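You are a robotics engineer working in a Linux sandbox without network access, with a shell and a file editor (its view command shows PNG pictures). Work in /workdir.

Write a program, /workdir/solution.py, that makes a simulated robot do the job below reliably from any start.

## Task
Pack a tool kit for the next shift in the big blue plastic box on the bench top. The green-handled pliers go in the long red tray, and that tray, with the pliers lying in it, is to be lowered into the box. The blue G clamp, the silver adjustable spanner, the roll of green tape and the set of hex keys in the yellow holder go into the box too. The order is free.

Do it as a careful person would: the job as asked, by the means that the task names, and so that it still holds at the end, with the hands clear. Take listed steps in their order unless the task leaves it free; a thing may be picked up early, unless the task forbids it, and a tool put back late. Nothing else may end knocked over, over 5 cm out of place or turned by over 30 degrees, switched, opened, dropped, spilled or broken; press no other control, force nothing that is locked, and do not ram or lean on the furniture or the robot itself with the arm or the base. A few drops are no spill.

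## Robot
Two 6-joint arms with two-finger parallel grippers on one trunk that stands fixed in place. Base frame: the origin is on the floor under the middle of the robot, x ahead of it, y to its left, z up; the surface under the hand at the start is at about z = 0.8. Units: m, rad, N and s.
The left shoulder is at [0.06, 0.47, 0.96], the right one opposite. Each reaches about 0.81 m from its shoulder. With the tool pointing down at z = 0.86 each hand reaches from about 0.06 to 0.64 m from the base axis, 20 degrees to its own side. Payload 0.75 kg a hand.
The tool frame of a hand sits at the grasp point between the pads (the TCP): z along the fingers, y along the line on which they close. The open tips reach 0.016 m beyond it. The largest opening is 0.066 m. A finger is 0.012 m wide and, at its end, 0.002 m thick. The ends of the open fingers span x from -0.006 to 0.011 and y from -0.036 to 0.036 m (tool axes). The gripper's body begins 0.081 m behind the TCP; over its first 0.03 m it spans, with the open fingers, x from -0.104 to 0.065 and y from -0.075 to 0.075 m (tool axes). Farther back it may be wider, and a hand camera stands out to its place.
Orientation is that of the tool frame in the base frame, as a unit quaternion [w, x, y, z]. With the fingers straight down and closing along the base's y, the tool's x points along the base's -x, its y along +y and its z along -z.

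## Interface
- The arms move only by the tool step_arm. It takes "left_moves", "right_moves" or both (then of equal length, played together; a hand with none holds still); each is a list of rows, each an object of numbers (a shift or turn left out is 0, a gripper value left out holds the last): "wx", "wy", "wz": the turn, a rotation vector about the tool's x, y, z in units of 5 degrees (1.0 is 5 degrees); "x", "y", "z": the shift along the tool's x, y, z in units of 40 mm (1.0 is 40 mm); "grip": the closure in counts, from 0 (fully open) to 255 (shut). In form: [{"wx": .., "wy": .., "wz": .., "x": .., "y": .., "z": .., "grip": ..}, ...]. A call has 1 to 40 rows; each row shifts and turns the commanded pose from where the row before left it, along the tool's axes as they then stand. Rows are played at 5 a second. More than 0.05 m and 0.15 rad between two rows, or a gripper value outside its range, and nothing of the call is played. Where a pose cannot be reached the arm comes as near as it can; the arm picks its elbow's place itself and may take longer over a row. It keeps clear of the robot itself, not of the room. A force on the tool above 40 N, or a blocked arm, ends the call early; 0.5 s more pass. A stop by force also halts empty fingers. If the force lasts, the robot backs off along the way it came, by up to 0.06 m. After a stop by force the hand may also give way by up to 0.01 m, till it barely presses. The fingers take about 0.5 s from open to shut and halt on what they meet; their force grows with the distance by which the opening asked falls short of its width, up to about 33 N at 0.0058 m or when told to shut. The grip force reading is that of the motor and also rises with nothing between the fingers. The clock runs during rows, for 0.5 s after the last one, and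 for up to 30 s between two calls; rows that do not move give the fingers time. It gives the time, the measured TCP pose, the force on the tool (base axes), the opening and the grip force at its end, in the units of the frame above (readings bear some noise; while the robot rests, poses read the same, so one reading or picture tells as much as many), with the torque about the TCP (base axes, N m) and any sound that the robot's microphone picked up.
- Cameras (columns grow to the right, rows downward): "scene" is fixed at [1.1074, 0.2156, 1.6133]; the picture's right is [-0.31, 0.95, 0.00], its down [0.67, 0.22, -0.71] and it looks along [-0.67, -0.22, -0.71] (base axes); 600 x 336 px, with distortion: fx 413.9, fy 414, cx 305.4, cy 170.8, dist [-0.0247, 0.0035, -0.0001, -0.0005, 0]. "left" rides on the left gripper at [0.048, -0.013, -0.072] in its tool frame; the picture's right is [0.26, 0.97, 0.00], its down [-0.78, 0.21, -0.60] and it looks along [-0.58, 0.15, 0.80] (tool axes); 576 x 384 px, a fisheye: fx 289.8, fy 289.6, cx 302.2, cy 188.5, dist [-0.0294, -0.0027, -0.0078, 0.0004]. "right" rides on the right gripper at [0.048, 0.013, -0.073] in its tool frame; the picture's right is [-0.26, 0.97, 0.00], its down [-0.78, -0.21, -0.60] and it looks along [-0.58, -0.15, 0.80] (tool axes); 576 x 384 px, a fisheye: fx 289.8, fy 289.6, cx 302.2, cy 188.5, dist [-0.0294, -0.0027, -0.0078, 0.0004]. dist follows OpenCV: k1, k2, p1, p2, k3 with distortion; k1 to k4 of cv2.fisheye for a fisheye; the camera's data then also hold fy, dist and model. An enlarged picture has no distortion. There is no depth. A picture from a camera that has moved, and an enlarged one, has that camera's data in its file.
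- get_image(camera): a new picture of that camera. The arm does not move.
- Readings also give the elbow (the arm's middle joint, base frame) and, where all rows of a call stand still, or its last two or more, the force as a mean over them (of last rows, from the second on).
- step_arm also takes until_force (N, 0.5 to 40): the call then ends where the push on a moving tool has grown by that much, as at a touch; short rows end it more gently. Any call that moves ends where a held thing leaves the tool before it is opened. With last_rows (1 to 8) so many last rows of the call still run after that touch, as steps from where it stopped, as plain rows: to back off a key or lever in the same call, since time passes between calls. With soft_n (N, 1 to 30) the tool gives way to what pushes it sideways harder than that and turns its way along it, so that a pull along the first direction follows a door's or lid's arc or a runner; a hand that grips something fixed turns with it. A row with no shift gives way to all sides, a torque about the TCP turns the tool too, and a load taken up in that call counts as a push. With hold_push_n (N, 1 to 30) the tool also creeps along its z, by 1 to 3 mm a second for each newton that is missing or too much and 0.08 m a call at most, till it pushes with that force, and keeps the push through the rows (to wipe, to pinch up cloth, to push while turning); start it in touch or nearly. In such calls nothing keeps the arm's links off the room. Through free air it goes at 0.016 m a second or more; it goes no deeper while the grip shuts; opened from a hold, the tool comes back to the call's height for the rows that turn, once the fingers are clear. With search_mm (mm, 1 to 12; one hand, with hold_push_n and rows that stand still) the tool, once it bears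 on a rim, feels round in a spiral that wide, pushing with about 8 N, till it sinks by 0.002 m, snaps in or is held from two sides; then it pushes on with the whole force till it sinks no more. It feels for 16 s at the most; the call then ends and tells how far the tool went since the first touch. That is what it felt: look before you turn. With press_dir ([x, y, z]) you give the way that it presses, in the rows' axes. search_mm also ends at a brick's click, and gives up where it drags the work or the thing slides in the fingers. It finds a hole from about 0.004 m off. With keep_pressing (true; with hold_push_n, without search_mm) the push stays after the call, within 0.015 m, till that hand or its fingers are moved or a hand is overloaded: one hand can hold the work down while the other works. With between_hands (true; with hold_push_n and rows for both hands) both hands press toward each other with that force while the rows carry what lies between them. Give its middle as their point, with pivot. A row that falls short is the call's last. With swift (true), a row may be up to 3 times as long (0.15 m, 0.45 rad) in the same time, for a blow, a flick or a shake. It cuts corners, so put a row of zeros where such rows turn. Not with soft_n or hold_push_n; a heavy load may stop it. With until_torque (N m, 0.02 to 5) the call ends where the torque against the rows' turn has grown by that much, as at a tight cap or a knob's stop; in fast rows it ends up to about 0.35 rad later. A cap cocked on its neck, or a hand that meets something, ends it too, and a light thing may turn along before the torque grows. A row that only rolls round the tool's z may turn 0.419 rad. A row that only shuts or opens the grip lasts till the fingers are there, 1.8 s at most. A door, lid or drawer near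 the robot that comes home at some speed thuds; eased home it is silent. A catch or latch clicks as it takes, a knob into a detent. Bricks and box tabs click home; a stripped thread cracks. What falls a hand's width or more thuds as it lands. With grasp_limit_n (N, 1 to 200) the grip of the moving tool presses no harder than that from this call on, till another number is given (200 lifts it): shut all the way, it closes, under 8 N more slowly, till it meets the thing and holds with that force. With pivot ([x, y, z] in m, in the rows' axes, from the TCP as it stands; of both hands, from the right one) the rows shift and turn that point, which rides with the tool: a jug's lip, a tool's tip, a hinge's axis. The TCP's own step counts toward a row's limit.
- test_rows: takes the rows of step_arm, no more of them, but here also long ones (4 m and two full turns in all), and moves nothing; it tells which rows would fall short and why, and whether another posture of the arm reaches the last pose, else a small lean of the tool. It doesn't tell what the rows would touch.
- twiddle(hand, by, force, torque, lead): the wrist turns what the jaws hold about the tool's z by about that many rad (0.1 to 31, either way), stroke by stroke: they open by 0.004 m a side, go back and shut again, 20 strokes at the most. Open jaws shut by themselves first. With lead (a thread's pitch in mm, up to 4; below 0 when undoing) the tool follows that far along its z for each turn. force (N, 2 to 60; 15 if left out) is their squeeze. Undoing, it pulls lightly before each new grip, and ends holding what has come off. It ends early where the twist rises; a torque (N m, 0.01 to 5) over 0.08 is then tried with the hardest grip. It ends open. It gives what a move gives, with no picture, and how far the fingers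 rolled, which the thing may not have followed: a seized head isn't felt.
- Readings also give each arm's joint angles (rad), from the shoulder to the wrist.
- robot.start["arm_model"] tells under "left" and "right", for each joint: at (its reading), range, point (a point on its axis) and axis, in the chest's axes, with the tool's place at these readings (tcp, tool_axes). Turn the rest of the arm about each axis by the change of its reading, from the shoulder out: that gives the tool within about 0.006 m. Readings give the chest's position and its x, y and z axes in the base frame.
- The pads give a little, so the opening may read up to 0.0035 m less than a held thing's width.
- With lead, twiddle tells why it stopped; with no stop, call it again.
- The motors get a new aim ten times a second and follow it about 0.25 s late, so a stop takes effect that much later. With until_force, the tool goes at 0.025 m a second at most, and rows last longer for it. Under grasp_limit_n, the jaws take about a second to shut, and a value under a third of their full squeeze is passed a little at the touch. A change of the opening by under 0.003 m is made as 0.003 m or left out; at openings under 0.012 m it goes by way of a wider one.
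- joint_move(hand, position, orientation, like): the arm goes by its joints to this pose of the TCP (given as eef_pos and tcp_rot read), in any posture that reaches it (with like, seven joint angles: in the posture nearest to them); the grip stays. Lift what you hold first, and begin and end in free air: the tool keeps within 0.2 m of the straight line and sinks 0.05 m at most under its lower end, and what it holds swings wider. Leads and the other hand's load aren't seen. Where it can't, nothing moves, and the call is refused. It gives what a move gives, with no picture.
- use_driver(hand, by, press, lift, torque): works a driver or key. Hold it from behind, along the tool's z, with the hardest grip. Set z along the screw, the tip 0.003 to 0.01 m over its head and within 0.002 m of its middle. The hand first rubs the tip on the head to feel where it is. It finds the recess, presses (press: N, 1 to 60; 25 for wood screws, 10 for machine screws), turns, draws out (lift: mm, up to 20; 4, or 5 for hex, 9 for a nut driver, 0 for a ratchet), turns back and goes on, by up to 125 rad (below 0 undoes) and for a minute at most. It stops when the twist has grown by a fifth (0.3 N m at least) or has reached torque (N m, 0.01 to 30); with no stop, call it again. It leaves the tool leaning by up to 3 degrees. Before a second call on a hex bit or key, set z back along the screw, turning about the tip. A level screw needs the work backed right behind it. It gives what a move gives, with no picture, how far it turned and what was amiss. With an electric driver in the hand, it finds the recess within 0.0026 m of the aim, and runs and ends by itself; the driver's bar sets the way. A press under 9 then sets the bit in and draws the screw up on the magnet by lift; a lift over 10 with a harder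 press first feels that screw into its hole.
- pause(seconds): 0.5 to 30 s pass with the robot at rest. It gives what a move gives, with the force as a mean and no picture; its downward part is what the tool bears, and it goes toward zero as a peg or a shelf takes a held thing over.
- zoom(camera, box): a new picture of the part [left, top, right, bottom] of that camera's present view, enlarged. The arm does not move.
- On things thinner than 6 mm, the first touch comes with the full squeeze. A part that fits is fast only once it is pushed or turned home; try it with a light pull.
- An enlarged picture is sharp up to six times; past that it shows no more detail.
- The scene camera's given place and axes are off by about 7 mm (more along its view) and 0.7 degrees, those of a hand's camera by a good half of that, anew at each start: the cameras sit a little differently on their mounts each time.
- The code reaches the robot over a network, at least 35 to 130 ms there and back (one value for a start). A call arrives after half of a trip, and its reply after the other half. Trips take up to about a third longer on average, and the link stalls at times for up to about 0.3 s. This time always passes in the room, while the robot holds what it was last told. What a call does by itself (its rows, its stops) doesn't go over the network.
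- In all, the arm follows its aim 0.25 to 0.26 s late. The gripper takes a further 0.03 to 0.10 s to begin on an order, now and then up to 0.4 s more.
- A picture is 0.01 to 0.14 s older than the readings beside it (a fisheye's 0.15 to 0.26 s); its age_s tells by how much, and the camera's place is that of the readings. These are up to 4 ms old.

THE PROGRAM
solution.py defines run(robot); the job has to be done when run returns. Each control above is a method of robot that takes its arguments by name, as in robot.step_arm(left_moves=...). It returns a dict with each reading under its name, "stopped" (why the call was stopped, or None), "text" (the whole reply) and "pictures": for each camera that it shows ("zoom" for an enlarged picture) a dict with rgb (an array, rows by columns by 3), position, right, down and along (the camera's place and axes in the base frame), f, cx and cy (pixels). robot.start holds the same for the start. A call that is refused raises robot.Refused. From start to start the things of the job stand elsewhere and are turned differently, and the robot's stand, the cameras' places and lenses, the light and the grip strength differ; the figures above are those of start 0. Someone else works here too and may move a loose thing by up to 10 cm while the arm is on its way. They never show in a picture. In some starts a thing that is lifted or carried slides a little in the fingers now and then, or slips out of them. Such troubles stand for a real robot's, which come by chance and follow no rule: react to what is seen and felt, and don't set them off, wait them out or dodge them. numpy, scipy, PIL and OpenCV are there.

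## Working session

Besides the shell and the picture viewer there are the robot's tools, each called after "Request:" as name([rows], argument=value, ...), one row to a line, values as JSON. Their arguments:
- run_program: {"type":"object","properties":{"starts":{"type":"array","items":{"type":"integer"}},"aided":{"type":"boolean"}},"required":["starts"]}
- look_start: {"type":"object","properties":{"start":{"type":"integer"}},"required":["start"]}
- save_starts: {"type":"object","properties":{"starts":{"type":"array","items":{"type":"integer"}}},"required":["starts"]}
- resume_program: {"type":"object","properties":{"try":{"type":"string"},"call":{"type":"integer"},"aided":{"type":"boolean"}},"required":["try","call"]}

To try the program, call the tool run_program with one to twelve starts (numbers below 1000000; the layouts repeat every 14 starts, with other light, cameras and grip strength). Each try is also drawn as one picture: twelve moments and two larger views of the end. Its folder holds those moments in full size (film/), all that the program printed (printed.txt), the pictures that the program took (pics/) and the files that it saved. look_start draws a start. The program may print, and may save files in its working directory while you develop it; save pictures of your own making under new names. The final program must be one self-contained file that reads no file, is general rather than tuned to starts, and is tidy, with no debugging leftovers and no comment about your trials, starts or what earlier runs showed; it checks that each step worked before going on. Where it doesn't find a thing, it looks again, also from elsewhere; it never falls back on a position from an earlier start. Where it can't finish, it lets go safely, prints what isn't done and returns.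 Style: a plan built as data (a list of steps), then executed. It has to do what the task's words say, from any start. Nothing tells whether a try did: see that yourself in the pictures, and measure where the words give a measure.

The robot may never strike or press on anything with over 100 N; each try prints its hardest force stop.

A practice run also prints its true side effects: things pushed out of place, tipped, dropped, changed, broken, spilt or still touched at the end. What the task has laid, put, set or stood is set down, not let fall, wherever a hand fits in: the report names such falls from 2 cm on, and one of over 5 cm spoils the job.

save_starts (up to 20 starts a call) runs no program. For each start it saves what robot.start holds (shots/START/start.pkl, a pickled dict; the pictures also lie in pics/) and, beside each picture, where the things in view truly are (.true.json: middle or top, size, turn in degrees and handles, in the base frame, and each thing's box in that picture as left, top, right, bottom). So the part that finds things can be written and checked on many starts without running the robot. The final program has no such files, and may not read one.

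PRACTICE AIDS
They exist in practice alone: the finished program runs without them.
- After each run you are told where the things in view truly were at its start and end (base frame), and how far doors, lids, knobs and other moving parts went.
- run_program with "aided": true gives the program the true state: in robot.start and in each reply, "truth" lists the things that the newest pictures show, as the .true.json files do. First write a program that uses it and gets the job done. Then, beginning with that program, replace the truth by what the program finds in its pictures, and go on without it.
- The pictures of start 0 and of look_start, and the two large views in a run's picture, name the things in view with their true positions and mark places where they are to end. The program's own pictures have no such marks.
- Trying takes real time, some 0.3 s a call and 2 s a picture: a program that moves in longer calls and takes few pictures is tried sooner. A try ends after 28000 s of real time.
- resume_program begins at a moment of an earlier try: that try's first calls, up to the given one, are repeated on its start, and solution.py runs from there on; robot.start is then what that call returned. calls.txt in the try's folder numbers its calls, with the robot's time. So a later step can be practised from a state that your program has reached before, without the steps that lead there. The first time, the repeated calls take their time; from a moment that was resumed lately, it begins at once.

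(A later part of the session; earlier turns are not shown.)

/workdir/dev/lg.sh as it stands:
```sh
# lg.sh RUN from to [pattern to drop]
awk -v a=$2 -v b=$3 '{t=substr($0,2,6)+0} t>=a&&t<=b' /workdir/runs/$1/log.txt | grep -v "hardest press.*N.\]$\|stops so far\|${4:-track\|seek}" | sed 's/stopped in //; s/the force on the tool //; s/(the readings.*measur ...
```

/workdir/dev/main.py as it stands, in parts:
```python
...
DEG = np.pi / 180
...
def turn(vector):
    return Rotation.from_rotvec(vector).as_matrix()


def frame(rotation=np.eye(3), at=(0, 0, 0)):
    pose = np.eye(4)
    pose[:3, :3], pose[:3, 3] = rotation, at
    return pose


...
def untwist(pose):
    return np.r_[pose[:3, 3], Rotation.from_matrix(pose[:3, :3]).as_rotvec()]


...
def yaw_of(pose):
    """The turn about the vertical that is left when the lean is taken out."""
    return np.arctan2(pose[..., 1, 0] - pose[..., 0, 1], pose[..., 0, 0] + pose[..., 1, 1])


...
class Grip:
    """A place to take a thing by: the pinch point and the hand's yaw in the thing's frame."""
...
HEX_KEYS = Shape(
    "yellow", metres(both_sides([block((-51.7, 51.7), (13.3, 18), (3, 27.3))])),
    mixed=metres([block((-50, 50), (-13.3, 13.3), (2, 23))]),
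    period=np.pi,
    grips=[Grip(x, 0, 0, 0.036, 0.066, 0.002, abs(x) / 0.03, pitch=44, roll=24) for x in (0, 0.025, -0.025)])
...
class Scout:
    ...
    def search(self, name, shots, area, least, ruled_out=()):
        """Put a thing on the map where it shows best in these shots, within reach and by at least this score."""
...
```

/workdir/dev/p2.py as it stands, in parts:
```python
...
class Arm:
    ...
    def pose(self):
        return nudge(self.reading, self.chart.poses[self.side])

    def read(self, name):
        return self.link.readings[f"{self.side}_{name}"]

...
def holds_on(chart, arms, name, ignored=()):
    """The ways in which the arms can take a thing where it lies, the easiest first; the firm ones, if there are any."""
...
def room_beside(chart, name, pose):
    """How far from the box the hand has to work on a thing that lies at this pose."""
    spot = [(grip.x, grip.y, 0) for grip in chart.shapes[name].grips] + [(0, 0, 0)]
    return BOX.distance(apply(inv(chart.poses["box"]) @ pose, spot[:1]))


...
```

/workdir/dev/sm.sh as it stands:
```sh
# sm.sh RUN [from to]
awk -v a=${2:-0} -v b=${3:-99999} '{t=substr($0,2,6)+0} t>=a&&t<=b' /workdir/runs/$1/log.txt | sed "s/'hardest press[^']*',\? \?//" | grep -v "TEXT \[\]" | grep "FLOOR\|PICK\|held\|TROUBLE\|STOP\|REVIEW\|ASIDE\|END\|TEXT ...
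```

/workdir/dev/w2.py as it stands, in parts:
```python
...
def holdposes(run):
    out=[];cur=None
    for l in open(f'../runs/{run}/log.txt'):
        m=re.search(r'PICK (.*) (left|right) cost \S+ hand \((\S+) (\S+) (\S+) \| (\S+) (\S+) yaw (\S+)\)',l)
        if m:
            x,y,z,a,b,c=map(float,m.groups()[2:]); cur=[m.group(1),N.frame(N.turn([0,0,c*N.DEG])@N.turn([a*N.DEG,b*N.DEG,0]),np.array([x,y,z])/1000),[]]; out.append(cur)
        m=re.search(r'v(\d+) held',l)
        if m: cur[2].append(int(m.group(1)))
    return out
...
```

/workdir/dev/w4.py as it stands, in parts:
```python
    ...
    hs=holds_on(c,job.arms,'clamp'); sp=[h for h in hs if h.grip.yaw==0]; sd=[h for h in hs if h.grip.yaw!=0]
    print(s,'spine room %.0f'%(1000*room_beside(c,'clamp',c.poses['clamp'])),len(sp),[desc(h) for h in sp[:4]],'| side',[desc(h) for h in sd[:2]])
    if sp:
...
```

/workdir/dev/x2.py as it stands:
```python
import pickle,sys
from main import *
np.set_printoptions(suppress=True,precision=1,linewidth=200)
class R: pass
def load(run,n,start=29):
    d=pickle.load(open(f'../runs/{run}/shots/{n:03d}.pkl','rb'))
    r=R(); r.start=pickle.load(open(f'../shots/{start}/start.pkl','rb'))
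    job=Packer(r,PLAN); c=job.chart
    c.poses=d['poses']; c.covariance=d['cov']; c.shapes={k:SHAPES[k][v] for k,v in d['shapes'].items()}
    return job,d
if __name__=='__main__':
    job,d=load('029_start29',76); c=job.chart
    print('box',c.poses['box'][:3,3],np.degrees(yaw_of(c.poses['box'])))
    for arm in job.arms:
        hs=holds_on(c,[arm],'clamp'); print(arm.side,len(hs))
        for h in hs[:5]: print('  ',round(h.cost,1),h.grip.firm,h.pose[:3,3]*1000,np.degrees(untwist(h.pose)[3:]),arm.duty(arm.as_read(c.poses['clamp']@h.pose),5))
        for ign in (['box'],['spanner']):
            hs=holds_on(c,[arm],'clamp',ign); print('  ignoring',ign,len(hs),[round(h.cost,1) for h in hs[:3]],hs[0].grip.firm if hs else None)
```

Request:
run_program(starts=[43,41,30,57,60,61,66,69,64,58], aided=true)

```text
start 43: the program ran to its end; ended at 657 s after 473 calls; force stops 0; side effects: none; picture: runs/030_start43/film.png
truly, at the start (base frame, m): pliers middle [0.316, 0.437, 0.808], turned 178.0 degrees; pin tray middle [0.404, 0.348, 0.812], turned -8.0 degrees; parts tote middle [0.442, 0.067, 0.86], turned -1.0 degrees; g clamp middle [0.447, -0.216, 0.813], turned -6.0 degrees; adjustable spanner middle [0.461, -0.373, 0.808], turned 157.0 degrees; insulating tape middle [0.702, -0.161, 0.809], turned 83.0 degrees; hex key set middle [0.675, 0.278, 0.814], turned 3.0 degrees
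truly, at the end (base frame, m): pliers middle [0.466, 0.105, 0.816], turned 117.0 degrees; pin tray middle [0.453, 0.112, 0.816], turned -62.0 degrees; parts tote middle [0.442, 0.067, 0.86], turned -1.0 degrees; g clamp middle [0.408, -0.062, 0.823], turned 0.0 degrees; adjustable spanner middle [0.428, -0.039, 0.812], turned 178.0 degrees; insulating tape middle [0.37, 0.094, 0.813], turned 133.0 degrees; hex key set middle [0.515, 0.184, 0.818], turned 71.0 degrees
The kit is packed.

start 41: the program ran to its end; ended at 645 s after 440 calls; force stops 0; side effects: none; picture: runs/030_start41/film.png
truly, at the start (base frame, m): pliers middle [0.522, 0.412, 0.808], turned 128.0 degrees; pin tray middle [0.519, 0.273, 0.812], turned 1.0 degrees; parts tote middle [0.473, 0.001, 0.86], turned 3.0 degrees; g clamp middle [0.481, -0.287, 0.813], turned -173.0 degrees; adjustable spanner middle [0.398, -0.418, 0.808], turned -164.0 degrees; insulating tape middle [0.704, -0.208, 0.809], turned 44.0 degrees; hex key set middle [0.722, 0.328, 0.814], turned -6.0 degrees
truly, at the end (base frame, m): pliers middle [0.475, 0.141, 0.816], turned -175.0 degrees; pin tray middle [0.468, 0.132, 0.816], turned 4.0 degrees; parts tote middle [0.473, 0.001, 0.86], turned 3.0 degrees; g clamp middle [0.398, -0.089, 0.817], turned -87.0 degrees; adjustable spanner middle [0.527, -0.104, 0.812], turned -43.0 degrees; insulating tape middle [0.569, 0.042, 0.813], turned 17.0 degrees; hex key set middle [0.457, 0.049, 0.818], turned 19.0 degrees
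Trouble: the hex keys did not show where expected.
The kit is packed.

start 30: the program ran to its end; ended at 593 s after 410 calls; force stops 0; side effects: none; picture: runs/030_start30/film.png
truly, at the start (base frame, m): pliers middle [0.349, 0.451, 0.808], turned 26.0 degrees; pin tray middle [0.456, 0.314, 0.812], turned 7.0 degrees; parts tote middle [0.48, 0.0, 0.86], turned -90.0 degrees; g clamp middle [0.453, -0.276, 0.813], turned -24.0 degrees; adjustable spanner middle [0.402, -0.443, 0.808], turned -26.0 degrees; insulating tape middle [0.622, -0.382, 0.809], turned -172.0 degrees; hex key set middle [0.664, 0.295, 0.814], turned 106.0 degrees
truly, at the end (base frame, m): pliers middle [0.409, 0.093, 0.816], turned 1.0 degrees; pin tray middle [0.425, 0.102, 0.816], turned 1.0 degrees; parts tote middle [0.48, 0.0, 0.86], turned -90.0 degrees; g clamp middle [0.348, -0.032, 0.817], turned -90.0 degrees; adjustable spanner middle [0.519, -0.027, 0.812], turned 59.0 degrees; insulating tape middle [0.476, 0.028, 0.813], turned -100.0 degrees; hex key set middle [0.435, -0.056, 0.818], turned 78.0 degrees
truly, parts that move: emergency stop slides from 0 (shut) to 8 (open) mm: -0 at the start, -0 to -0 on the way, -0 at the end; line start button slides from 0 (shut) to 6 (open) mm: -0 at the start, -0 to -0 on the way, -0 at the end
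The kit is packed.

start 57: the program ran to its end; ended at 772 s after 541 calls; force stops 0; side effects: pliers tipped; picture: runs/030_start57/film.png
truly, at the start (base frame, m): pliers middle [0.316, 0.437, 0.808], turned 178.0 degrees; pin tray middle [0.404, 0.348, 0.812], turned -8.0 degrees; parts tote middle [0.442, 0.067, 0.86], turned -1.0 degrees; g clamp middle [0.447, -0.216, 0.813], turned -6.0 degrees; adjustable spanner middle [0.461, -0.373, 0.808], turned 157.0 degrees; insulating tape middle [0.702, -0.161, 0.809], turned 83.0 degrees; hex key set middle [0.675, 0.278, 0.814], turned 3.0 degrees
truly, at the end (base frame, m): pliers middle [0.524, 0.116, 0.816], turned -90.0 degrees; pin tray middle [0.516, 0.102, 0.816], turned 88.0 degrees; parts tote middle [0.442, 0.067, 0.86], turned -1.0 degrees; g clamp middle [0.407, -0.061, 0.823], turned 0.0 degrees; adjustable spanner middle [0.428, -0.042, 0.812], turned 179.0 degrees; insulating tape middle [0.383, 0.092, 0.813], turned 140.0 degrees; hex key set middle [0.674, 0.269, 0.814], turned -3.0 degrees
Trouble: the pliers slipped out of the fingers.
Trouble: the hex keys slipped out of the fingers.
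Trouble: the hex keys cannot be reached.
Trouble: the hex keys cannot be reached.
Trouble: the hex keys cannot be reached.
Trouble: the hex keys cannot be reached.
Trouble: the hex keys cannot be reached.
Trouble: the hex keys cannot be reached.
Trouble: the hex keys cannot be reached.
Trouble: the hex keys cannot be reached.
Not done: the hex keys into the box.

start 60: the program ran to its end; ended at 840 s after 536 calls; force stops 7, the hardest at 40 N; side effects: none; picture: runs/030_start60/film.png
truly, at the start (base frame, m): pliers middle [0.422, 0.413, 0.808], turned 179.0 degrees; pin tray middle [0.458, 0.309, 0.812], turned 4.0 degrees; parts tote middle [0.505, 0.05, 0.86], turned -90.0 degrees; g clamp middle [0.349, -0.182, 0.813], turned -7.0 degrees; adjustable spanner middle [0.39, -0.395, 0.808], turned 16.0 degrees; insulating tape middle [0.74, -0.279, 0.809], turned -41.0 degrees; hex key set middle [0.684, 0.315, 0.814], turned 28.0 degrees
truly, at the end (base frame, m): pliers middle [0.458, 0.137, 0.816], turned 1.0 degrees; pin tray middle [0.471, 0.145, 0.816], turned 180.0 degrees; parts tote middle [0.505, 0.05, 0.86], turned -90.0 degrees; g clamp middle [0.518, 0.001, 0.821], turned 138.0 degrees; adjustable spanner middle [0.402, 0.009, 0.812], turned 44.0 degrees; insulating tape middle [0.372, 0.078, 0.813], turned 63.0 degrees; hex key set middle [0.619, 0.063, 0.818], turned -48.0 degrees
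Trouble: the clamp did not show where expected.
Trouble: the clamp slipped out of the fingers.
Trouble: the right arm was stopped: stopped in row 4 (right hand): the force on the tool passed its limit at 40 N (the readings are from after the stop); the commanded pose is now the measured one.
The kit is packed.

start 61: the program ran to its end; ended at 745 s after 507 calls; force stops 0; side effects: none; picture: runs/030_start61/film.png
truly, at the start (base frame, m): pliers middle [0.442, 0.502, 0.808], turned -109.0 degrees; pin tray middle [0.377, 0.279, 0.812], turned -10.0 degrees; parts tote middle [0.44, 0.028, 0.86], turned -90.0 degrees; g clamp middle [0.33, -0.222, 0.813], turned 6.0 degrees; adjustable spanner middle [0.372, -0.429, 0.808], turned -20.0 degrees; insulating tape middle [0.637, -0.207, 0.809], turned -143.0 degrees; hex key set middle [0.584, 0.317, 0.814], turned -167.0 degrees
truly, at the end (base frame, m): pliers middle [0.513, 0.122, 0.816], turned -179.0 degrees; pin tray middle [0.504, 0.116, 0.816], turned -179.0 degrees; parts tote middle [0.44, 0.028, 0.86], turned -90.0 degrees; g clamp middle [0.359, -0.053, 0.817], turned 0.0 degrees; adjustable spanner middle [0.362, 0.042, 0.812], turned -1.0 degrees; insulating tape middle [0.502, -0.02, 0.813], turned -162.0 degrees; hex key set middle [0.548, 0.016, 0.818], turned 135.0 degrees
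Trouble: the clamp did not show where expected.
The kit is packed.

start 66: the program ran to its end; ended at 714 s after 517 calls; force stops 0; side effects: none; picture: runs/030_start66/film.png
truly, at the start (base frame, m): pliers middle [0.373, 0.433, 0.808], turned 167.0 degrees; pin tray middle [0.435, 0.293, 0.812], turned -179.0 degrees; parts tote middle [0.49, 0.05, 0.86], turned -90.0 degrees; g clamp middle [0.408, -0.197, 0.813], turned 10.0 degrees; adjustable spanner middle [0.376, -0.387, 0.808], turned -32.0 degrees; insulating tape middle [0.652, -0.157, 0.809], turned 179.0 degrees; hex key set middle [0.689, 0.27, 0.814], turned -3.0 degrees
truly, at the end (base frame, m): pliers middle [0.563, 0.152, 0.816], turned 179.0 degrees; pin tray middle [0.554, 0.145, 0.816], turned 179.0 degrees; parts tote middle [0.49, 0.05, 0.86], turned -90.0 degrees; g clamp middle [0.409, -0.027, 0.822], turned 1.0 degrees; adjustable spanner middle [0.437, -0.011, 0.812], turned 4.0 degrees; insulating tape middle [0.405, 0.085, 0.813], turned -162.0 degrees; hex key set middle [0.55, 0.038, 0.818], turned -45.0 degrees
Trouble: the hex keys slipped out of the fingers.
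The kit is packed.

start 69: the program ran to its end; ended at 606 s after 427 calls; force stops 0; side effects: none; picture: runs/030_start69/film.png
truly, at the start (base frame, m): pliers middle [0.521, 0.412, 0.808], turned 128.0 degrees; pin tray middle [0.519, 0.273, 0.812], turned 1.0 degrees; parts tote middle [0.473, 0.001, 0.86], turned 4.0 degrees; g clamp middle [0.481, -0.287, 0.813], turned -173.0 degrees; adjustable spanner middle [0.398, -0.418, 0.808], turned -164.0 degrees; insulating tape middle [0.704, -0.208, 0.809], turned 44.0 degrees; hex key set middle [0.722, 0.328, 0.814], turned -6.0 degrees
truly, at the end (base frame, m): pliers middle [0.474, 0.141, 0.816], turned -174.0 degrees; pin tray middle [0.465, 0.133, 0.816], turned 4.0 degrees; parts tote middle [0.473, 0.001, 0.86], turned 3.0 degrees; g clamp middle [0.393, -0.09, 0.817], turned -85.0 degrees; adjustable spanner middle [0.516, -0.081, 0.812], turned -117.0 degrees; insulating tape middle [0.489, -0.012, 0.813], turned 112.0 degrees; hex key set middle [0.517, 0.055, 0.818], turned 4.0 degrees
The kit is packed.

start 64: the program ran to its end; ended at 582 s after 385 calls; force stops 0; side effects: none; picture: runs/030_start64/film.png
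truly, at the start (base frame, m): pliers middle [0.401, 0.509, 0.808], turned 180.0 degrees; pin tray middle [0.435, 0.329, 0.812], turned -91.0 degrees; parts tote middle [0.45, -0.01, 0.86], turned -99.0 degrees; g clamp middle [0.547, -0.285, 0.813], turned 157.0 degrees; adjustable spanner middle [0.541, -0.437, 0.808], turned 177.0 degrees; insulating tape middle [0.754, -0.375, 0.809], turned -129.0 degrees; hex key set middle [0.65, 0.38, 0.814], turned -34.0 degrees
truly, at the end (base frame, m): pliers middle [0.499, 0.089, 0.816], turned 174.0 degrees; pin tray middle [0.489, 0.084, 0.816], turned -8.0 degrees; parts tote middle [0.45, -0.01, 0.86], turned -99.0 degrees; g clamp middle [0.313, -0.021, 0.817], turned -102.0 degrees; adjustable spanner middle [0.457, -0.047, 0.812], turned -144.0 degrees; insulating tape middle [0.592, -0.043, 0.813], turned -81.0 degrees; hex key set middle [0.428, 0.018, 0.818], turned 6.0 degrees
The kit is packed.

start 58: the program ran to its end; ended at 706 s after 485 calls; force stops 0; side effects: none; picture: runs/030_start58/film.png
truly, at the start (base frame, m): pliers middle [0.349, 0.45, 0.808], turned 26.0 degrees; pin tray middle [0.456, 0.314, 0.812], turned 7.0 degrees; parts tote middle [0.48, 0.0, 0.86], turned -90.0 degrees; g clamp middle [0.453, -0.276, 0.813], turned -24.0 degrees; adjustable spanner middle [0.402, -0.443, 0.808], turned -26.0 degrees; insulating tape middle [0.622, -0.382, 0.809], turned -172.0 degrees; hex key set middle [0.664, 0.295, 0.814], turned 106.0 degrees
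truly, at the end (base frame, m): pliers middle [0.407, 0.089, 0.816], turned 0.0 degrees; pin tray middle [0.424, 0.097, 0.816], turned -1.0 degrees; parts tote middle [0.48, 0.0, 0.86], turned -90.0 degrees; g clamp middle [0.401, -0.081, 0.817], turned -1.0 degrees; adjustable spanner middle [0.545, -0.029, 0.812], turned 77.0 degrees; insulating tape middle [0.357, 0.003, 0.813], turned -82.0 degrees; hex key set middle [0.458, 0.013, 0.818], turned 150.0 degrees
Trouble: the tray slipped out of the fingers.
Trouble: the spanner slipped out of the fingers.
The kit is packed.
```

```bash
cd /workdir/dev; sh sm.sh 030_start57 | cut -c1-130 | grep -v "FLOOR" | head -70
```

```text
[ 45.2] ASIDE tray (499.9 386.4 800.3 | -0.0 0.1 yaw -158.4)
[ 45.2] PICK tray left cost 0.27 hand (-13.0 -31.0 19.0 | 0.0 0.0 yaw 180.0) 
[ 80.2] #39 l2 F [-10 1 1] w 2.1 grip 255 gf 33.8
[ 83.5] v16 held 1.00/0.14 in hand (-14.2 -30.4 -22.9 | -2.7 -0.8 yaw 179.2) w -3.0 -0.6 yaw 171.5)
[ 103.8] PICK pliers left cost 0.00 hand (7.0 0.0 19.0 | 0.0 0.0 yaw 180.0) 
[ 156.1] #99 l2 F [-6 1 0] w 47.3 grip 255 gf 32.7
[ 159.4] v22 held 0.93/0.89 in hand (6.0 0.1 -21.0 | -0.6 -0.6 yaw -178.8) w -0.6 -1.3 yaw 179.4)
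[ 161.9] TEXT ['row 6 (left hand): the held thing left the tool
[ 161.9] TROUBLE the pliers slipped out of the fingers
[ 172.2] PICK pliers left cost 0.52 hand (10.9 -0.0 20.7 | 0.0 -18.0 yaw 180.0) 
[ 226.7] #157 l2 F [ 1 -2 12] w 46.8 grip 255 gf 33.3
[ 230.1] v28 held 0.91/0.90 in hand (5.8 0.3 -25.0 | -1.5 -18.2 yaw -178.6) w -1.2 -1.4 yaw 165.9)
[ 234.2] v29 held 0.88/0.91 in hand (5.8 0.4 -25.0 | -2.8 -18.3 yaw -179.1) w -2.6 -1.5 yaw 165.8)
[ 239.5] v31 held 0.90/0.91 in hand (5.6 0.4 -25.3 | -1.8 -18.6 yaw -178.7) w -2.2 -12.5 yaw -158.1)
[ 252.2] v32 held 0.89/0.91 in hand (5.9 0.5 -25.5 | -2.1 -19.9 yaw -178.9) w -1.8 -13.2 yaw -159.1)
[ 257.5] v33 held 0.89/0.91 in hand (6.0 0.6 -25.9 | -2.4 -20.1 yaw -178.8) w -2.5 -13.6 yaw -157.1)
[ 267.6] v34 held 0.89/0.90 in hand (5.7 0.3 -23.6 | -2.2 -16.0 yaw -178.9) w -2.2 -9.1 yaw -157.0)
[ 279.6] PICK tray left cost 2.98 hand (14.7 -32.7 19.8 | -7.9 10.0 yaw -179.3) 
[ 314.1] #222 l2 F [-10 0 4] w 2.1 grip 255 gf 32.8
[ 317.4] v40 held 1.00/0.14 in hand (18.2 -30.0 -18.4 | -3.1 10.1 yaw -179.8) w 4.5 -0.1 yaw -156.4)
[ 321.5] v41 held 1.00/0.14 in hand (18.1 -30.2 -18.4 | -3.1 10.0 yaw -179.9) w 4.6 -0.3 yaw -156.3)
[ 328.5] v43 held 1.00/0.14 in hand (18.3 -30.0 -18.1 | -2.9 10.6 yaw -179.7) w 5.1 1.2 yaw -90.2)
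[ 338.5] v44 held 1.00/0.14 in hand (18.1 -30.1 -18.0 | -2.7 10.3 yaw -179.8) w 5.1 -0.1 yaw -91.0)
[ 344.3] v45 held 1.00/0.14 in hand (18.3 -30.1 -17.4 | -2.7 12.2 yaw -179.8) w 5.7 2.0 yaw -90.7)
[ 360.5] PICK spanner right cost 0.59 hand (8.4 1.0 18.9 | 0.0 -25.0 yaw 180.0) 
[ 398.1] #285 r2 F [1 1 0] w 21.6 grip 255 gf 33.0
[ 401.4] v51 held 0.93/0.53 in hand (1.7 1.5 -22.6 | -1.5 -25.9 yaw 179.4) w -2.2 -0.8 yaw 156.9)
[ 405.5] v52 held 0.94/0.53 in hand (1.6 1.4 -22.4 | -1.5 -26.0 yaw 179.3) w -2.1 -0.9 yaw 156.7)
[ 412.2] v54 held 0.90/0.55 in hand (1.9 0.5 -23.4 | -0.4 -25.6 yaw 179.3) w -0.0 -0.0 yaw 179.2)
[ 422.2] v55 held 0.78/0.58 in hand (2.0 0.0 -26.3 | -1.5 -26.4 yaw 179.1) w -2.3 -0.8 yaw 179.3)
[ 428.6] v56 held 0.84/0.53 in hand (1.1 1.0 -21.9 | 0.2 -25.8 yaw 179.2) w -0.6 -0.6 yaw 179.1)
[ 442.1] ASIDE clamp (445.9 -272.0 800.4 | -0.2 0.3 yaw -35.8)
[ 442.1] PICK clamp right cost 0.61 hand (-36.0 3.6 18.9 | 0.0 -25.0 yaw 90.0) 
[ 477.1] #344 r2 F [-8 -4 -1] w 21.6 grip 255 gf 33.2
[ 480.4] v62 held 1.00/0.35 in hand (-9.4 -36.5 -14.7 | -27.0 -1.2 yaw -90.0) w -3.1 -0.4 yaw -5.9)
[ 503.6] PICK clamp right cost 2.22 hand (11.7 37.3 20.7 | 7.5 -25.1 yaw 1.8) 
[ 536.2] #387 r2 F [-11 -8 0] w 21.3 grip 255 gf 33.8
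[ 539.5] v68 held 0.94/0.64 in hand (-18.3 -39.8 -9.3 | -6.5 24.2 yaw 0.7) w -2.0 -1.0 yaw -33.6)
[ 543.7] v69 held 0.92/0.64 in hand (-18.2 -39.9 -9.4 | -6.8 24.1 yaw 0.7) w -2.2 -1.2 yaw -33.4)
[ 548.9] v71 held 0.80/0.64 in hand (-18.4 -39.6 -9.0 | -7.0 24.2 yaw 0.4) w 0.5 -1.4 yaw -1.3)
[ 559.3] v72 held 0.84/0.64 in hand (-18.5 -39.9 -9.3 | -6.1 24.1 yaw 0.7) w 1.2 -1.3 yaw -0.3)
[ 565.2] v73 held 0.86/0.63 in hand (-18.1 -40.0 -7.3 | -7.8 27.7 yaw 0.3) w 0.9 1.5 yaw -1.3)
[ 584.7] PICK hex keys left cost 38.40 hand (-0.5 4.9 28.4 | -23.2 -18.5 yaw -3.9) 
[ 619.9] #446 l2 F [0 0 6] w 40.3 grip 255 gf 32.6
[ 622.6] TEXT ['row 9 (left hand): the held thing left the tool
[ 622.6] TROUBLE the hex keys slipped out of the fingers
[ 631.7] TROUBLE the hex keys cannot be reached
[ 633.5] TROUBLE the hex keys cannot be reached
[ 643.2] PICK tape right cost 4.29 hand (6.6 -23.9 19.1 | 0.0 -44.0 yaw 30.0) 
[ 678.5] #482 r2 F [-15 -6 3] w 15.6 grip 255 gf 33.1
[ 682.2] v85 held 1.00/0.36 in hand (-14.9 22.2 -20.7 | -20.6 35.1 yaw -29.6) w 0.8 -3.3 yaw -2.8)
[ 687.1] v86 held 1.00/0.35 in hand (-14.9 22.2 -20.7 | -19.6 35.4 yaw -27.9) w 0.7 -3.4 yaw -0.9)
[ 694.2] v88 held 1.00/0.34 in hand (-14.7 22.2 -21.2 | -20.7 33.5 yaw -29.5) w -0.1 -5.0 yaw 56.9)
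[ 705.9] v89 held 1.00/0.33 in hand (-14.0 22.0 -22.8 | -20.2 31.8 yaw -28.6) w 0.6 -6.8 yaw 60.0)
[ 712.0] v90 held 0.66/0.38 in hand (-13.2 19.7 -27.7 | -25.1 28.8 yaw -29.5) w -2.9 -9.7 yaw 56.2)
[ 722.0] REVIEW
[ 737.0] TROUBLE the hex keys cannot be reached
[ 738.8] TROUBLE the hex keys cannot be reached
[ 740.6] TROUBLE the hex keys cannot be reached
[ 740.6] REVIEW
[ 754.5] TROUBLE the hex keys cannot be reached
[ 756.3] TROUBLE the hex keys cannot be reached
[ 758.1] TROUBLE the hex keys cannot be reached
[ 758.1] REVIEW
[ 772.1] END cpu 114 calls 541 views 104
```

View /workdir/runs/030_start57/film.png

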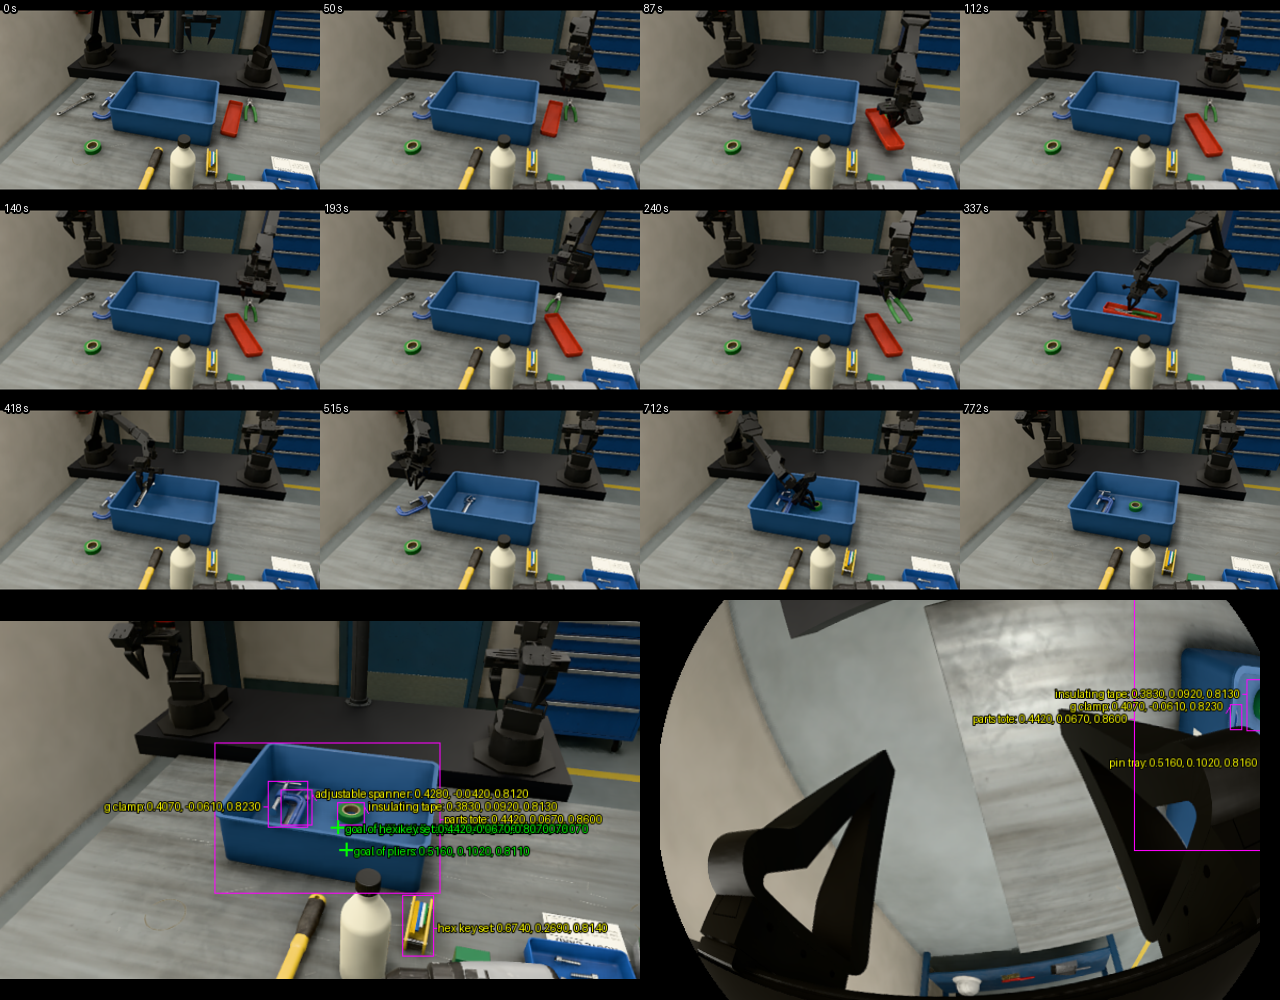

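```bash
cd /workdir/dev; cat > w10.py <<'X'
import glob,re,sys
name=sys.argv[2]; rows=[]
for f in sorted(glob.glob('../runs/*/log.txt')):
    r=f.split('/')[2]
    if int(r[:3])<int(sys.argv[1]): continue
    L=open(f).read().split('\n'); idx=[i for i,l in enumerate(L) if 'PICK ' in l]+[len(L)]
    for a,b in zip(idx,idx[1:]):
        if 'PICK '+name not in L[a]: continue
        m=re.search(r'cost (\S+) hand \((.*?)\)',L[a]); w=[re.search(r' w (\S+)',l).group(1) for l in L[a:b] if 'grip 255' in l]
        tr=[l[17:60] for l in L[a:b] if 'TROUBLE' in l][:1]
        rows.append((int(r[9:])%14,r[:3]+'/'+r[9:],m.group(1),m.group(2),w,tr))
for r in sorted(rows): 
    if len(sys.argv)<4 or float(r[2])>float(sys.argv[3]) or r[5]: print(*r)
print(len(rows))
X
python w10.py 17 "hex keys" 4
```

```text
1 019/1 15.44 22.8 3.3 25.8 | -15.0 -25.3 yaw -3.6 ['36.8'] []
1 021/15 14.97 22.8 3.3 25.8 | -15.0 -25.3 yaw -3.6 ['37.4'] ['the hex keys slipped out of the fingers']
1 021/15 4.81 31.2 -0.0 19.1 | 0.0 -44.0 yaw 180.0 ['35.4'] []
1 027/29 21.47 22.8 3.3 25.8 | -15.0 -25.3 yaw -3.6 ['37.3'] []
1 029/29 21.87 22.8 3.3 25.8 | -15.0 -25.3 yaw -3.6 ['37.3'] []
1 029/43 21.35 22.8 3.3 25.8 | -15.0 -25.3 yaw -3.6 ['37.1'] []
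1 030/43 23.37 22.8 3.3 25.8 | -15.0 -25.3 yaw -3.6 ['36.7'] []
1 030/57 38.40 -0.5 4.9 28.4 | -23.2 -18.5 yaw -3.9 ['40.3'] ['the hex keys slipped out of the fingers']
2 017/2 1.32 3.8 1.7 22.3 | 7.1 -32.1 yaw -177.7 ['36.6'] ['the hex keys slipped out of the fingers']
2 017/2 2.20 0.4 6.0 28.1 | 29.0 -18.8 yaw -175.1 [] ['the left arm was stopped: stopped in row 3 ']
2 017/2 3.52 0.4 6.0 28.1 | 29.0 -18.8 yaw -175.1 [] ['the left arm was stopped: stopped in row 3 ']
4 017/4 2.79 1.1 6.0 27.9 | -29.7 -10.5 yaw -2.7 ['0.0'] ['the fingers missed the hex keys']
4 017/4 3.10 -1.7 6.0 27.9 | -28.0 -26.1 yaw -6.8 [] ['the left arm was stopped: stopped in row 4 ']
4 017/4 4.13 -1.7 6.0 27.9 | -28.0 -26.1 yaw -6.8 ['0.0'] ['the fingers missed the hex keys']
4 017/4 8.45 -1.7 6.0 27.9 | -28.0 -26.1 yaw -6.8 ['43.8'] []
4 019/4 4.21 -25.8 1.7 23.0 | -7.7 -18.1 yaw -1.3 ['36.7'] []
4 021/18 4.94 -25.8 1.7 23.0 | -7.7 -18.1 yaw -1.3 ['36.4'] []
4 027/32 4.12 -5.0 1.7 22.3 | -6.8 -38.1 yaw -2.8 ['36.7'] []
4 030/60 4.85 -27.3 1.7 23.0 | -7.5 -25.1 yaw -1.8 ['36.7'] []
10 019/10 10.10 28.6 -3.3 25.4 | -14.3 -32.4 yaw 175.4 ['36.5'] []
10 021/24 10.57 -29.7 3.3 24.7 | -13.6 -38.4 yaw -5.5 ['36.5'] ['the hex keys slipped out of the fingers']
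10 021/24 5.98 -30.0 1.7 22.3 | -6.8 -38.1 yaw -2.8 ['36.7'] []
10 027/38 10.56 -29.7 3.3 24.7 | -13.6 -38.4 yaw -5.5 ['36.9'] []
10 029/52 10.51 -29.7 3.3 24.7 | -13.6 -38.4 yaw -5.5 ['37.3'] []
10 030/66 10.27 -28.6 3.3 25.4 | -14.3 -32.4 yaw -4.6 ['37.3'] ['the hex keys slipped out of the fingers']
11 027/39 6.88 28.8 1.7 22.7 | 7.1 -32.1 yaw -177.7 ['36.9'] []
12 020/12 6.44 -22.7 1.7 23.0 | 7.5 -25.1 yaw -178.2 ['37.0'] []
13 030/41 4.41 31.1 1.7 21.6 | 6.4 -44.1 yaw -176.8 [] ['the hex keys did not show where expected']
64
```

```bash
cd /workdir/dev; sh sm.sh 030_start60 | grep -v FLOOR | awk '/PICK clamp/{p=1} /PICK hex/{p=0} p' | cut -c1-130
```

```text
[ 326.1] PICK clamp right cost 0.55 hand (-36.0 3.6 18.9 | 0.0 -25.0 yaw 90.0) 
[ 367.0] #239 r2 F [ 3 2 -3] w 21.6 grip 255 gf 33.3
[ 370.5] v50 held 0.96/0.63 in hand (-18.7 -30.1 -29.0 | -27.5 16.3 yaw -94.6) w -3.0 18.2 yaw -7.1)
[ 398.2] PICK clamp right cost 1.76 hand (10.2 37.3 20.5 | 7.1 -32.1 yaw 2.3) 
[ 425.8] TROUBLE the clamp did not show where expected
[ 435.4] PICK clamp right cost 2.04 hand (16.3 37.3 20.7 | -7.5 -25.1 yaw 178.2) 
[ 471.2] #308 r2 F [-11 -5 2] w 21.2 grip 255 gf 33.1
[ 473.6] TEXT ['row 7 (right hand): the held thing left the tool
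[ 473.6] TROUBLE the clamp slipped out of the fingers
[ 483.0] PICK clamp right cost 10.11 hand (19.0 39.0 18.5 | 0.0 -38.0 yaw 180.0) 
[ 519.9] #339 r2 F [-5 -1 -1] w 21.2 grip 255 gf 33.2
[ 523.4] v64 held 0.94/0.29 in hand (3.4 40.0 -25.4 | -0.3 -36.1 yaw -178.8) w 0.0 1.1 yaw -39.9)
[ 527.6] v65 held 0.93/0.28 in hand (3.3 40.1 -25.0 | -0.5 -36.2 yaw -178.9) w -0.2 1.2 yaw -39.7)
[ 541.0] v67 held 0.91/0.29 in hand (3.8 39.8 -25.5 | -0.8 -36.6 yaw -179.3) w -14.3 0.9 yaw 164.3)
[ 543.1] #351 r9 F [ -7 -13 -4] w 21.2 STOP row 5 (right hand): passed its limit at 40 N 
[ 544.9] #352 r6 F [-2 -4 -3] w 21.2 STOP row 5 (right hand): passed its limit at 40 N 
[ 546.4] #353 r7 F [ 2 1 -2] w 21.2 STOP row 4 (right hand): passed its limit at 40 N 
[ 546.4] TROUBLE the right arm was stopped: row 4 (right hand): passed its limit at 40 N 
[ 547.8] #354 r13 F [-11 -18 -7] w 21.2 STOP row 4 (right hand): passed its limit at 40 N 
[ 549.3] #355 r12 F [-14 -22 -7] w 21.2 STOP row 5 (right hand): passed its limit at 40 N 
[ 551.0] #356 r18 F [3 8 0] w 21.2 STOP row 5 (right hand): passed its limit at 40 N 
[ 551.0] TROUBLE the right arm was stopped: row 5 (right hand): passed its limit at 40 N 
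[ 759.2] PICK clamp left cost 21.48 hand (19.0 37.3 20.1 | -6.8 -38.1 yaw 177.2) 
[ 787.7] #504 l2 F [-11 13 0] w 20.9 grip 255 gf 32.9
[ 791.2] v96 held 0.67/0.42 in hand (4.1 41.9 -22.7 | -8.7 -37.2 yaw -177.7) w -5.8 -4.2 yaw 166.5)
[ 793.7] #508 l11 F [ 4 -6 0] w 20.9 STOP row 5 (left hand): passed its limit at 40 N 
[ 799.4] v97 held 0.71/0.36 in hand (10.1 42.0 -23.5 | -10.8 -35.5 yaw 178.6) w -9.4 -1.9 yaw 164.4)
[ 804.9] v99 held 0.89/0.31 in hand (8.3 41.5 -18.1 | -12.2 -38.5 yaw 176.7) w -7.0 0.8 yaw 133.4)
[ 816.6] v100 held 0.73/0.31 in hand (9.7 41.4 -17.3 | -14.3 -38.0 yaw 174.4) w -10.4 0.8 yaw 134.0)
[ 823.4] v101 held 0.69/0.31 in hand (7.4 42.2 -17.6 | -12.4 -42.7 yaw 177.2) w -6.9 -4.3 yaw 136.5)
[ 835.6] REVIEW
[ 840.1] END cpu 112 calls 536 views 104
```

```bash
cd /workdir/dev; sh lg.sh 030_start60 365 400 "seek\|track [^c]" | cut -c1-170 | tail -12; echo ...; sh lg.sh 030_start60 424 437 "track [^c]" | cut -c1-170;  echo ...; sh lg.sh 030_start60 473 484 "track [^c]"| cut -c1-170; echo ...;  sh lg.sh 030_start60 523 570 "track [^c]" | cut -c1-180
```

```text
[ 382.4]    #249 r4 F [1 3 8] w 21.6 -> (329.1 -237.2 827.8 | 0.3 -24.6 yaw 68.1) miss [2.8 1.5 5.2] 1.3 L292 b-2.3/-16.9 D58
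[ 383.9]    #250 r4 F [-2 -1  4] w 21.6 -> (329.3 -237.6 822.2 | 0.3 -24.6 yaw 68.2) miss [3.  0.8 5.2] 1.2 L292 b-1.5/-16.1 D59
[ 386.0]    #251 r2 F [-4 -2 -1] w 26.6 grip 152 gf 0.1
[ 388.2]    #252 r8 F [ -1   1 -12] w 26.6 -> (332.3 -236.8 867.5 | -0.7 -25.1 yaw 68.9) miss [-0.8 -1.2 -5.6] 1.1 L301 b14.3/-0.3
[ 389.4]   v51 right track clamp 1.00/0.80 ok (363.8 -251.8 799.9 | -2.7 -0.6 yaw -21.4) err [-3.2  3.2 -0.1] yaw 1.6
[ 392.6]    #255 r10 F [  2   2 -10] w 26.6 -> (331.6 -235.0 978.0 | -1.4 -22.3 yaw 67.5) miss [-1.4 -1.5 -0.9] 0.4 L350 b14.6/0.0
[ 394.8]    #256 r2 F [-3 -2 -3] w 65.5 grip 0 gf 0.1
[ 394.8] FIND clamp cpu 74
[ 397.0]    #257 r8 F [-10  -5  -5] w 65.5 -> (315.3 -287.9 993.0 | 0.0 0.0 yaw 35.5) miss [ 2.3  1.  10.1] 1.9 L391 b-0.7/-14.9
[ 398.2]   v52 right track clamp 0.99/1.00 ok (365.2 -253.9 800.3 | -2.7 -0.9 yaw -22.9) err [-1.8  1.1  0.3] yaw 0.1
[ 398.2] CHOSE clamp 15 (-84.0 84.0 5.0 | 0.0 0.0 yaw -90.0) L 549
[ 398.2] PICK clamp right cost 1.76 hand (10.2 37.3 20.5 | 7.1 -32.1 yaw 2.3) armerr [1.7 0.7 0.3] [-1.6  3.2  0.2]
...
[ 424.6]    #277 r3 F [1 2 6] w 45.7 -> (389.1 -222.9 860.3 | 4.3 -32.4 yaw -19.3) miss [-0.5 -0.8  0.4] 0.3 L355 b-0.6/-14.2
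[ 425.8]   v55 right track clamp 0.16/0.57 FAIL (365.6 -254.5 800.6 | -2.7 -0.4 yaw -22.4) err [-13.4 -65.5   0.6] yaw 14.6
[ 425.8]   v55 right seek clamp ['1.00/0.51@[ 381. -184.]']
[ 425.8]   v55 adopt clamp (381.9 -188.6 799.8 | -0.2 -0.0 yaw -39.5) err [ 2.9  0.4 -0.2] yaw -2.5
[ 425.8] TROUBLE the clamp did not show where expected
[ 429.6]    #280 r10 F [  1   1 -10] w 45.7 -> (388.3 -228.5 978.0 | 5.9 -32.2 yaw -20.2) miss [-1.7 -0.1 -0.6] 0.3 L392 b13.6/0.0
[ 430.9]    #281 r2 F [ 3  5 -4] w 65.5 grip 0 gf 0.0
[ 430.9] FIND clamp cpu 79
[ 434.2]    #282 r13 F [-8 -8 -4] w 65.5 -> (336.7 -228.1 993.0 | 0.0 0.0 yaw 41.2) miss [ 1.1  0.3 -0.3] 0.5 L443 b-0.2/-13.4
[ 435.4]   v56 right track clamp 1.00/1.00 ok (376.6 -188.8 799.8 | -0.3 -0.0 yaw -37.6) err [-2.4  0.2 -0.2] yaw -0.6
[ 435.4] CHOSE clamp 4 (0.9 60.0 14.8 | -14.0 0.0 yaw 90.0) L 583
[ 435.4] PICK clamp right cost 2.04 hand (16.3 37.3 20.7 | -7.5 -25.1 yaw 178.2) armerr [2.2 0.9 0.4] [-2.9 -1.3 -1.6]
...
[ 473.6]    TEXT ['row 7: the held thing left the tool; the commanded pose is now the measured one']
[ 473.6] TROUBLE the clamp slipped out of the fingers
[ 476.3]    #310 r10 F [ 0  1 -8] w 0.0 -> (415.1 -171.1 978.0 | -7.2 -24.9 yaw 141.1) miss [-0.6  0.1 -1. ] 0.1 L509 b12.4/0.0
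[ 477.7]    #311 r2 F [ 8  6 -3] w 65.9 grip 0 gf 0.0
[ 477.7] FIND clamp cpu 83
[ 481.8]    #312 r17 F [ 2  1 -7] w 65.9 -> (333.2 -229.3 993.0 | 0.0 0.0 yaw 41.4) miss [-0.2  0.9  2.4] 0.5 L437 b12.7/-0.7
[ 483.0]   v60 right track clamp 0.99/1.00 ok (375.8 -188.8 800.0 | -0.1 0.0 yaw -41.7) err [-2.2  0.2 -0. ] yaw 0.3
[ 483.0] CHOSE clamp 10 (-11.4 -24.2 14.8 | -14.0 0.0 yaw 75.0) L 588
[ 483.0] PICK clamp right cost 10.11 hand (19.0 39.0 18.5 | 0.0 -38.0 yaw 180.0) armerr [2.  0.9 0.4] [-1.9 -0.1 -1.4]
...
[ 523.4]   v64 held 0.94/0.29 in hand (3.4 40.0 -25.4 | -0.3 -36.1 yaw -178.8) world (375.8 -191.4 833.8 | 0.0 1.1 yaw -39.9)
[ 526.5]    #343 r11 F [  1   1 -14] w 21.2 -> (415.7 -172.9 978.0 | 0.4 -37.2 yaw 139.0) miss [0.7 0.9 1.4] 0.3 L535 b18.0/5.9 D91
[ 527.6]   v65 held 0.93/0.28 in hand (3.3 40.1 -25.0 | -0.5 -36.2 yaw -178.9) world (376.6 -190.8 962.3 | -0.2 1.2 yaw -39.7)
[ 527.6] LAY
[ 527.6] CHOSE clamp 1 (-11.6 -12.1 14.8 | -14.0 0.0 yaw 75.0) L 586
[ 539.4]    #347 r10 F [-18 -31 -11] w 21.2 -> (486.5 0.5 978.0 | 15.2 -36.8 yaw -20.9) miss [ 2.2 -0.9  2.2] 0.4 L590 b4.1/-7.7 D110
[ 541.0]   v67 held 0.91/0.29 in hand (3.8 39.8 -25.5 | -0.8 -36.6 yaw -179.3) world (518.7 35.8 972.5 | -14.3 0.9 yaw 164.3)
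[ 543.1]    #351 r9 F [ -7 -13  -4] w 21.2 STOP row 5: passed its limit at 40 N  -> (487.5 -0.1 957.4 | 12.2 -36.4 yaw -20.1) miss [-1.1 -0.   6.8] 1.0 L587 b4.5/-7.3 D110
[ 544.9]    #352 r6 F [-2 -4 -3] w 21.2 STOP row 5: passed its limit at 40 N  -> (487.5 -0.1 957.4 | 12.2 -36.4 yaw -20.1) miss [-2.6 -1.2 -7.2] 2.1 L583 b6.4/-5.4 D110
[ 546.4]    #353 r7 F [ 2  1 -2] w 21.2 STOP row 4: passed its limit at 40 N  -> (487.5 -0.1 957.4 | 12.2 -36.4 yaw -20.1) miss [ -3.   -2.9 -16. ] 2.5 L580 b6.3/-5.6 D109
[ 546.4] TROUBLE the right arm was stopped: row 4: passed its limit at 40 N 
[ 547.8]    #354 r13 F [-11 -18  -7] w 21.2 STOP row 4: passed its limit at 40 N  -> (467.6 -29.9 978.0 | 9.8 -36.1 yaw -18.6) miss [ 11.7  21.1 -53.1] 2.6 L577 b6.9/-4.9 D109
[ 549.3]    #355 r12 F [-14 -22  -7] w 21.2 STOP row 5: passed its limit at 40 N  -> (467.6 -29.9 978.0 | 9.8 -36.1 yaw -18.6) miss [  8.5  16.5 -64.2] 4.3 L573 b6.1/-5.8 D108
[ 551.0]    #356 r18 F [3 8 0] w 21.2 STOP row 5: passed its limit at 40 N  -> (467.6 -29.9 978.0 | 9.8 -36.1 yaw -18.6) miss [  7.3  14.9 -67.7] 5.0 L572 b7.2/-4.6 D108
[ 551.0] TROUBLE the right arm was stopped: row 5: passed its limit at 40 N 
[ 552.4]    #357 r4 F [5 6 1] w 21.2 -> (475.0 -15.1 891.0 | 4.9 -34.4 yaw -16.5) miss [ 0.8 -0.6 -0.3] 0.7 L569 b5.4/-6.4 D108
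[ 553.9]    #358 r4 F [3 3 2] w 21.2 -> (475.0 -15.1 871.8 | 4.9 -34.4 yaw -16.5) miss [0.7 0.4 4.5] 0.4 L566 b4.0/-7.8 D108
[ 555.6]    #359 r5 F [-4 -5  1] w 21.2 -> (475.0 -15.1 852.6 | 4.9 -34.4 yaw -16.5) miss [ 0.3 -0.4  0.6] 0.3 L565 b4.0/-7.8 D108
[ 557.0]    #360 r4 F [1 6 1] w 21.2 -> (475.0 -15.1 833.3 | 4.9 -34.4 yaw -16.5) miss [ 1.6 -0.   0.8] 0.8 L562 b4.1/-7.8 D108
[ 558.7]    #361 r5 F [-14 -22   8] w 21.2 -> (475.0 -15.1 814.1 | 4.9 -34.4 yaw -16.5) miss [ 2.3  0.8 10.6] 0.8 L562 b-4.5/-16.4 D108
[ 560.8]    #362 r2 F [2 6 0] w 26.3 grip 154 gf 0.0
[ 563.1]    #363 r8 F [ 4  8 -7] w 26.3 -> (477.3 -14.3 864.7 | 5.6 -34.9 yaw -16.8) miss [ -0.4  -1.7 -13.8] 1.0 L564 b12.9/1.0
[ 564.2]   v68 right track clamp 0.78/0.39 ok (515.7 14.8 803.7 | -3.6 1.1 yaw 165.5) err [13.7 -2.2 12.7] yaw 0.5
[ 568.2]    #366 r12 F [ 3  4 -8] w 26.3 -> (454.6 -41.3 978.0 | 2.5 -35.1 yaw -16.0) miss [0.  0.  0.2] 0.3 L559 b12.5/0.5
[ 569.5]    #367 r2 F [ 4  6 -6] w 65.9 grip 0 gf 0.1
[ 569.5] FIND hex keys cpu 90
```

```bash
cd /workdir/dev; cat > x3.py <<'X'
import re,sys,time
from x2 import *
def before_pick(run,name):
    L=open(f'../runs/{run}/log.txt').read(); i=L.index('PICK '+name); return int(re.findall(r' v(\d+) ',L[:i])[-1])
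def show(c,job,label):
    hs=holds_on(c,job.arms,'hex keys')
    def d(h):
        yaw=yaw_of(h.pose); return '%.1f x%d skew%d %s'%(h.cost,h.grip.x*1000,round(np.degrees(h.grip.yaw)),np.degrees(untwist(frame(turn([0,0,-yaw])@h.pose[:3,:3]))[3:5]).round())
    print('   ',label,len(hs),[d(h) for h in hs[:2]])
for run in ('030_start57','030_start43','029_start29','030_start66','029_start52','027_start39','020_start12','030_start60'):
    st=int(run.split('start')[1])%14
    job,d=load(run,before_pick(run,'hex keys'),st); c=job.chart; c.shapes['hex keys']=HEX_KEYS
    print(run,st,'room %.0f'%(1000*room_beside(c,'hex keys',c.poses['hex keys'])),np.degrees(untwist(c.poses['left'])[3:]))
    for label,skews,roll in (('now',(0,),24),('10',(10,-10),16),('20',(20,-20),16),('30',(30,-30),8)):
        HEX_KEYS.grips=[Grip(x,0,k*DEG,.036+abs(k)/5000,.066,.002,abs(x)/.03,pitch=44,roll=roll) for x in (0,.025,-.025) for k in skews]
        show(c,job,label)
X
python x3.py
```

```text
030_start57 1 room 79 [ 1.8 -3.9 -1.1]
    now 3 ['23.2 x25 skew0 [-15. -25.]', '37.5 x0 skew0 [-23. -19.]']
    10 0 []
    20 0 []
    30 0 []
030_start43 1 room 79 [ 2.1 -5.8  0.5]
    now 2 ['39.1 x0 skew0 [-23. -19.]', '41.5 x25 skew0 [-22. -26.]']
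    10 0 []
    20 0 []
    30 0 []
029_start29 1 room 80 [ 0.8 -4.9  2. ]
    now 0 []
    10 0 []
    20 0 []
    30 0 []
030_start66 10 room 67 [-0.2 -1.3 -2.8]
    now 21 ['10.3 x-25 skew0 [-14. -32.]', '10.4 x-25 skew0 [-14. -38.]']
    10 23 ['4.1 x-25 skew-10 [ -7. -38.]', '4.9 x-25 skew-10 [ -7. -32.]']
    20 21 ['3.0 x-25 skew-20 [ -7. -38.]', '3.9 x-25 skew-20 [ -0. -38.]']
    30 18 ['2.3 x-25 skew-30 [ -0. -38.]', '3.1 x-25 skew-30 [ -7. -38.]']
029_start52 10 room 66 [-0.8 -1.5 -2.8]
    now 21 ['10.4 x-25 skew0 [-14. -32.]', '10.5 x-25 skew0 [-14. -38.]']
    10 23 ['4.2 x-25 skew-10 [ -7. -38.]', '5.0 x-25 skew-10 [ -7. -32.]']
    20 21 ['3.1 x-25 skew-20 [ -7. -38.]', '4.0 x-25 skew-20 [ -0. -38.]']
    30 18 ['2.3 x-25 skew-30 [ -0. -38.]', '3.2 x-25 skew-30 [ -7. -38.]']
027_start39 11 room 103 [-0.3  1.2 -0.2]
    now 63 ['4.9 x25 skew0 [  7. -38.]', '5.2 x25 skew0 [-7. 38.]']
    10 80 ['3.3 x25 skew10 [  7. -38.]', '4.1 x25 skew10 [-7. 38.]']
    20 60 ['2.7 x25 skew20 [  0. -38.]', '2.8 x25 skew20 [  7. -38.]']
    30 27 ['1.9 x25 skew30 [  0. -38.]', '2.7 x25 skew30 [  7. -38.]']
020_start12 12 room 160 [-0.1 -2.  -4.5]
    now 160 ['6.4 x0 skew0 [8. 0.]', '6.5 x0 skew0 [ 8. 10.]']
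    10 194 ['3.7 x0 skew-10 [ -7. -32.]', '3.8 x0 skew-10 [ -7. -25.]']
    20 207 ['2.0 x0 skew-20 [ -7. -25.]', '2.1 x0 skew-20 [ -7. -32.]']
    30 144 ['1.4 x0 skew-30 [ -0. -38.]', '1.5 x0 skew-30 [ -7. -25.]']
030_start60 4 room 110 [ 1.6 -2.7  0.6]
    now 52 ['3.8 x0 skew0 [ -7. -32.]', '4.0 x0 skew0 [ -7. -38.]']
    10 65 ['2.0 x0 skew-10 [ -7. -38.]', '2.1 x0 skew-10 [ -7. -32.]']
    20 57 ['1.1 x0 skew-20 [ -0. -38.]', '1.7 x0 skew-20 [ -0. -32.]']
    30 33 ['0.8 x0 skew-30 [ -0. -38.]', '1.1 x0 skew-30 [  0. -32.]']
```

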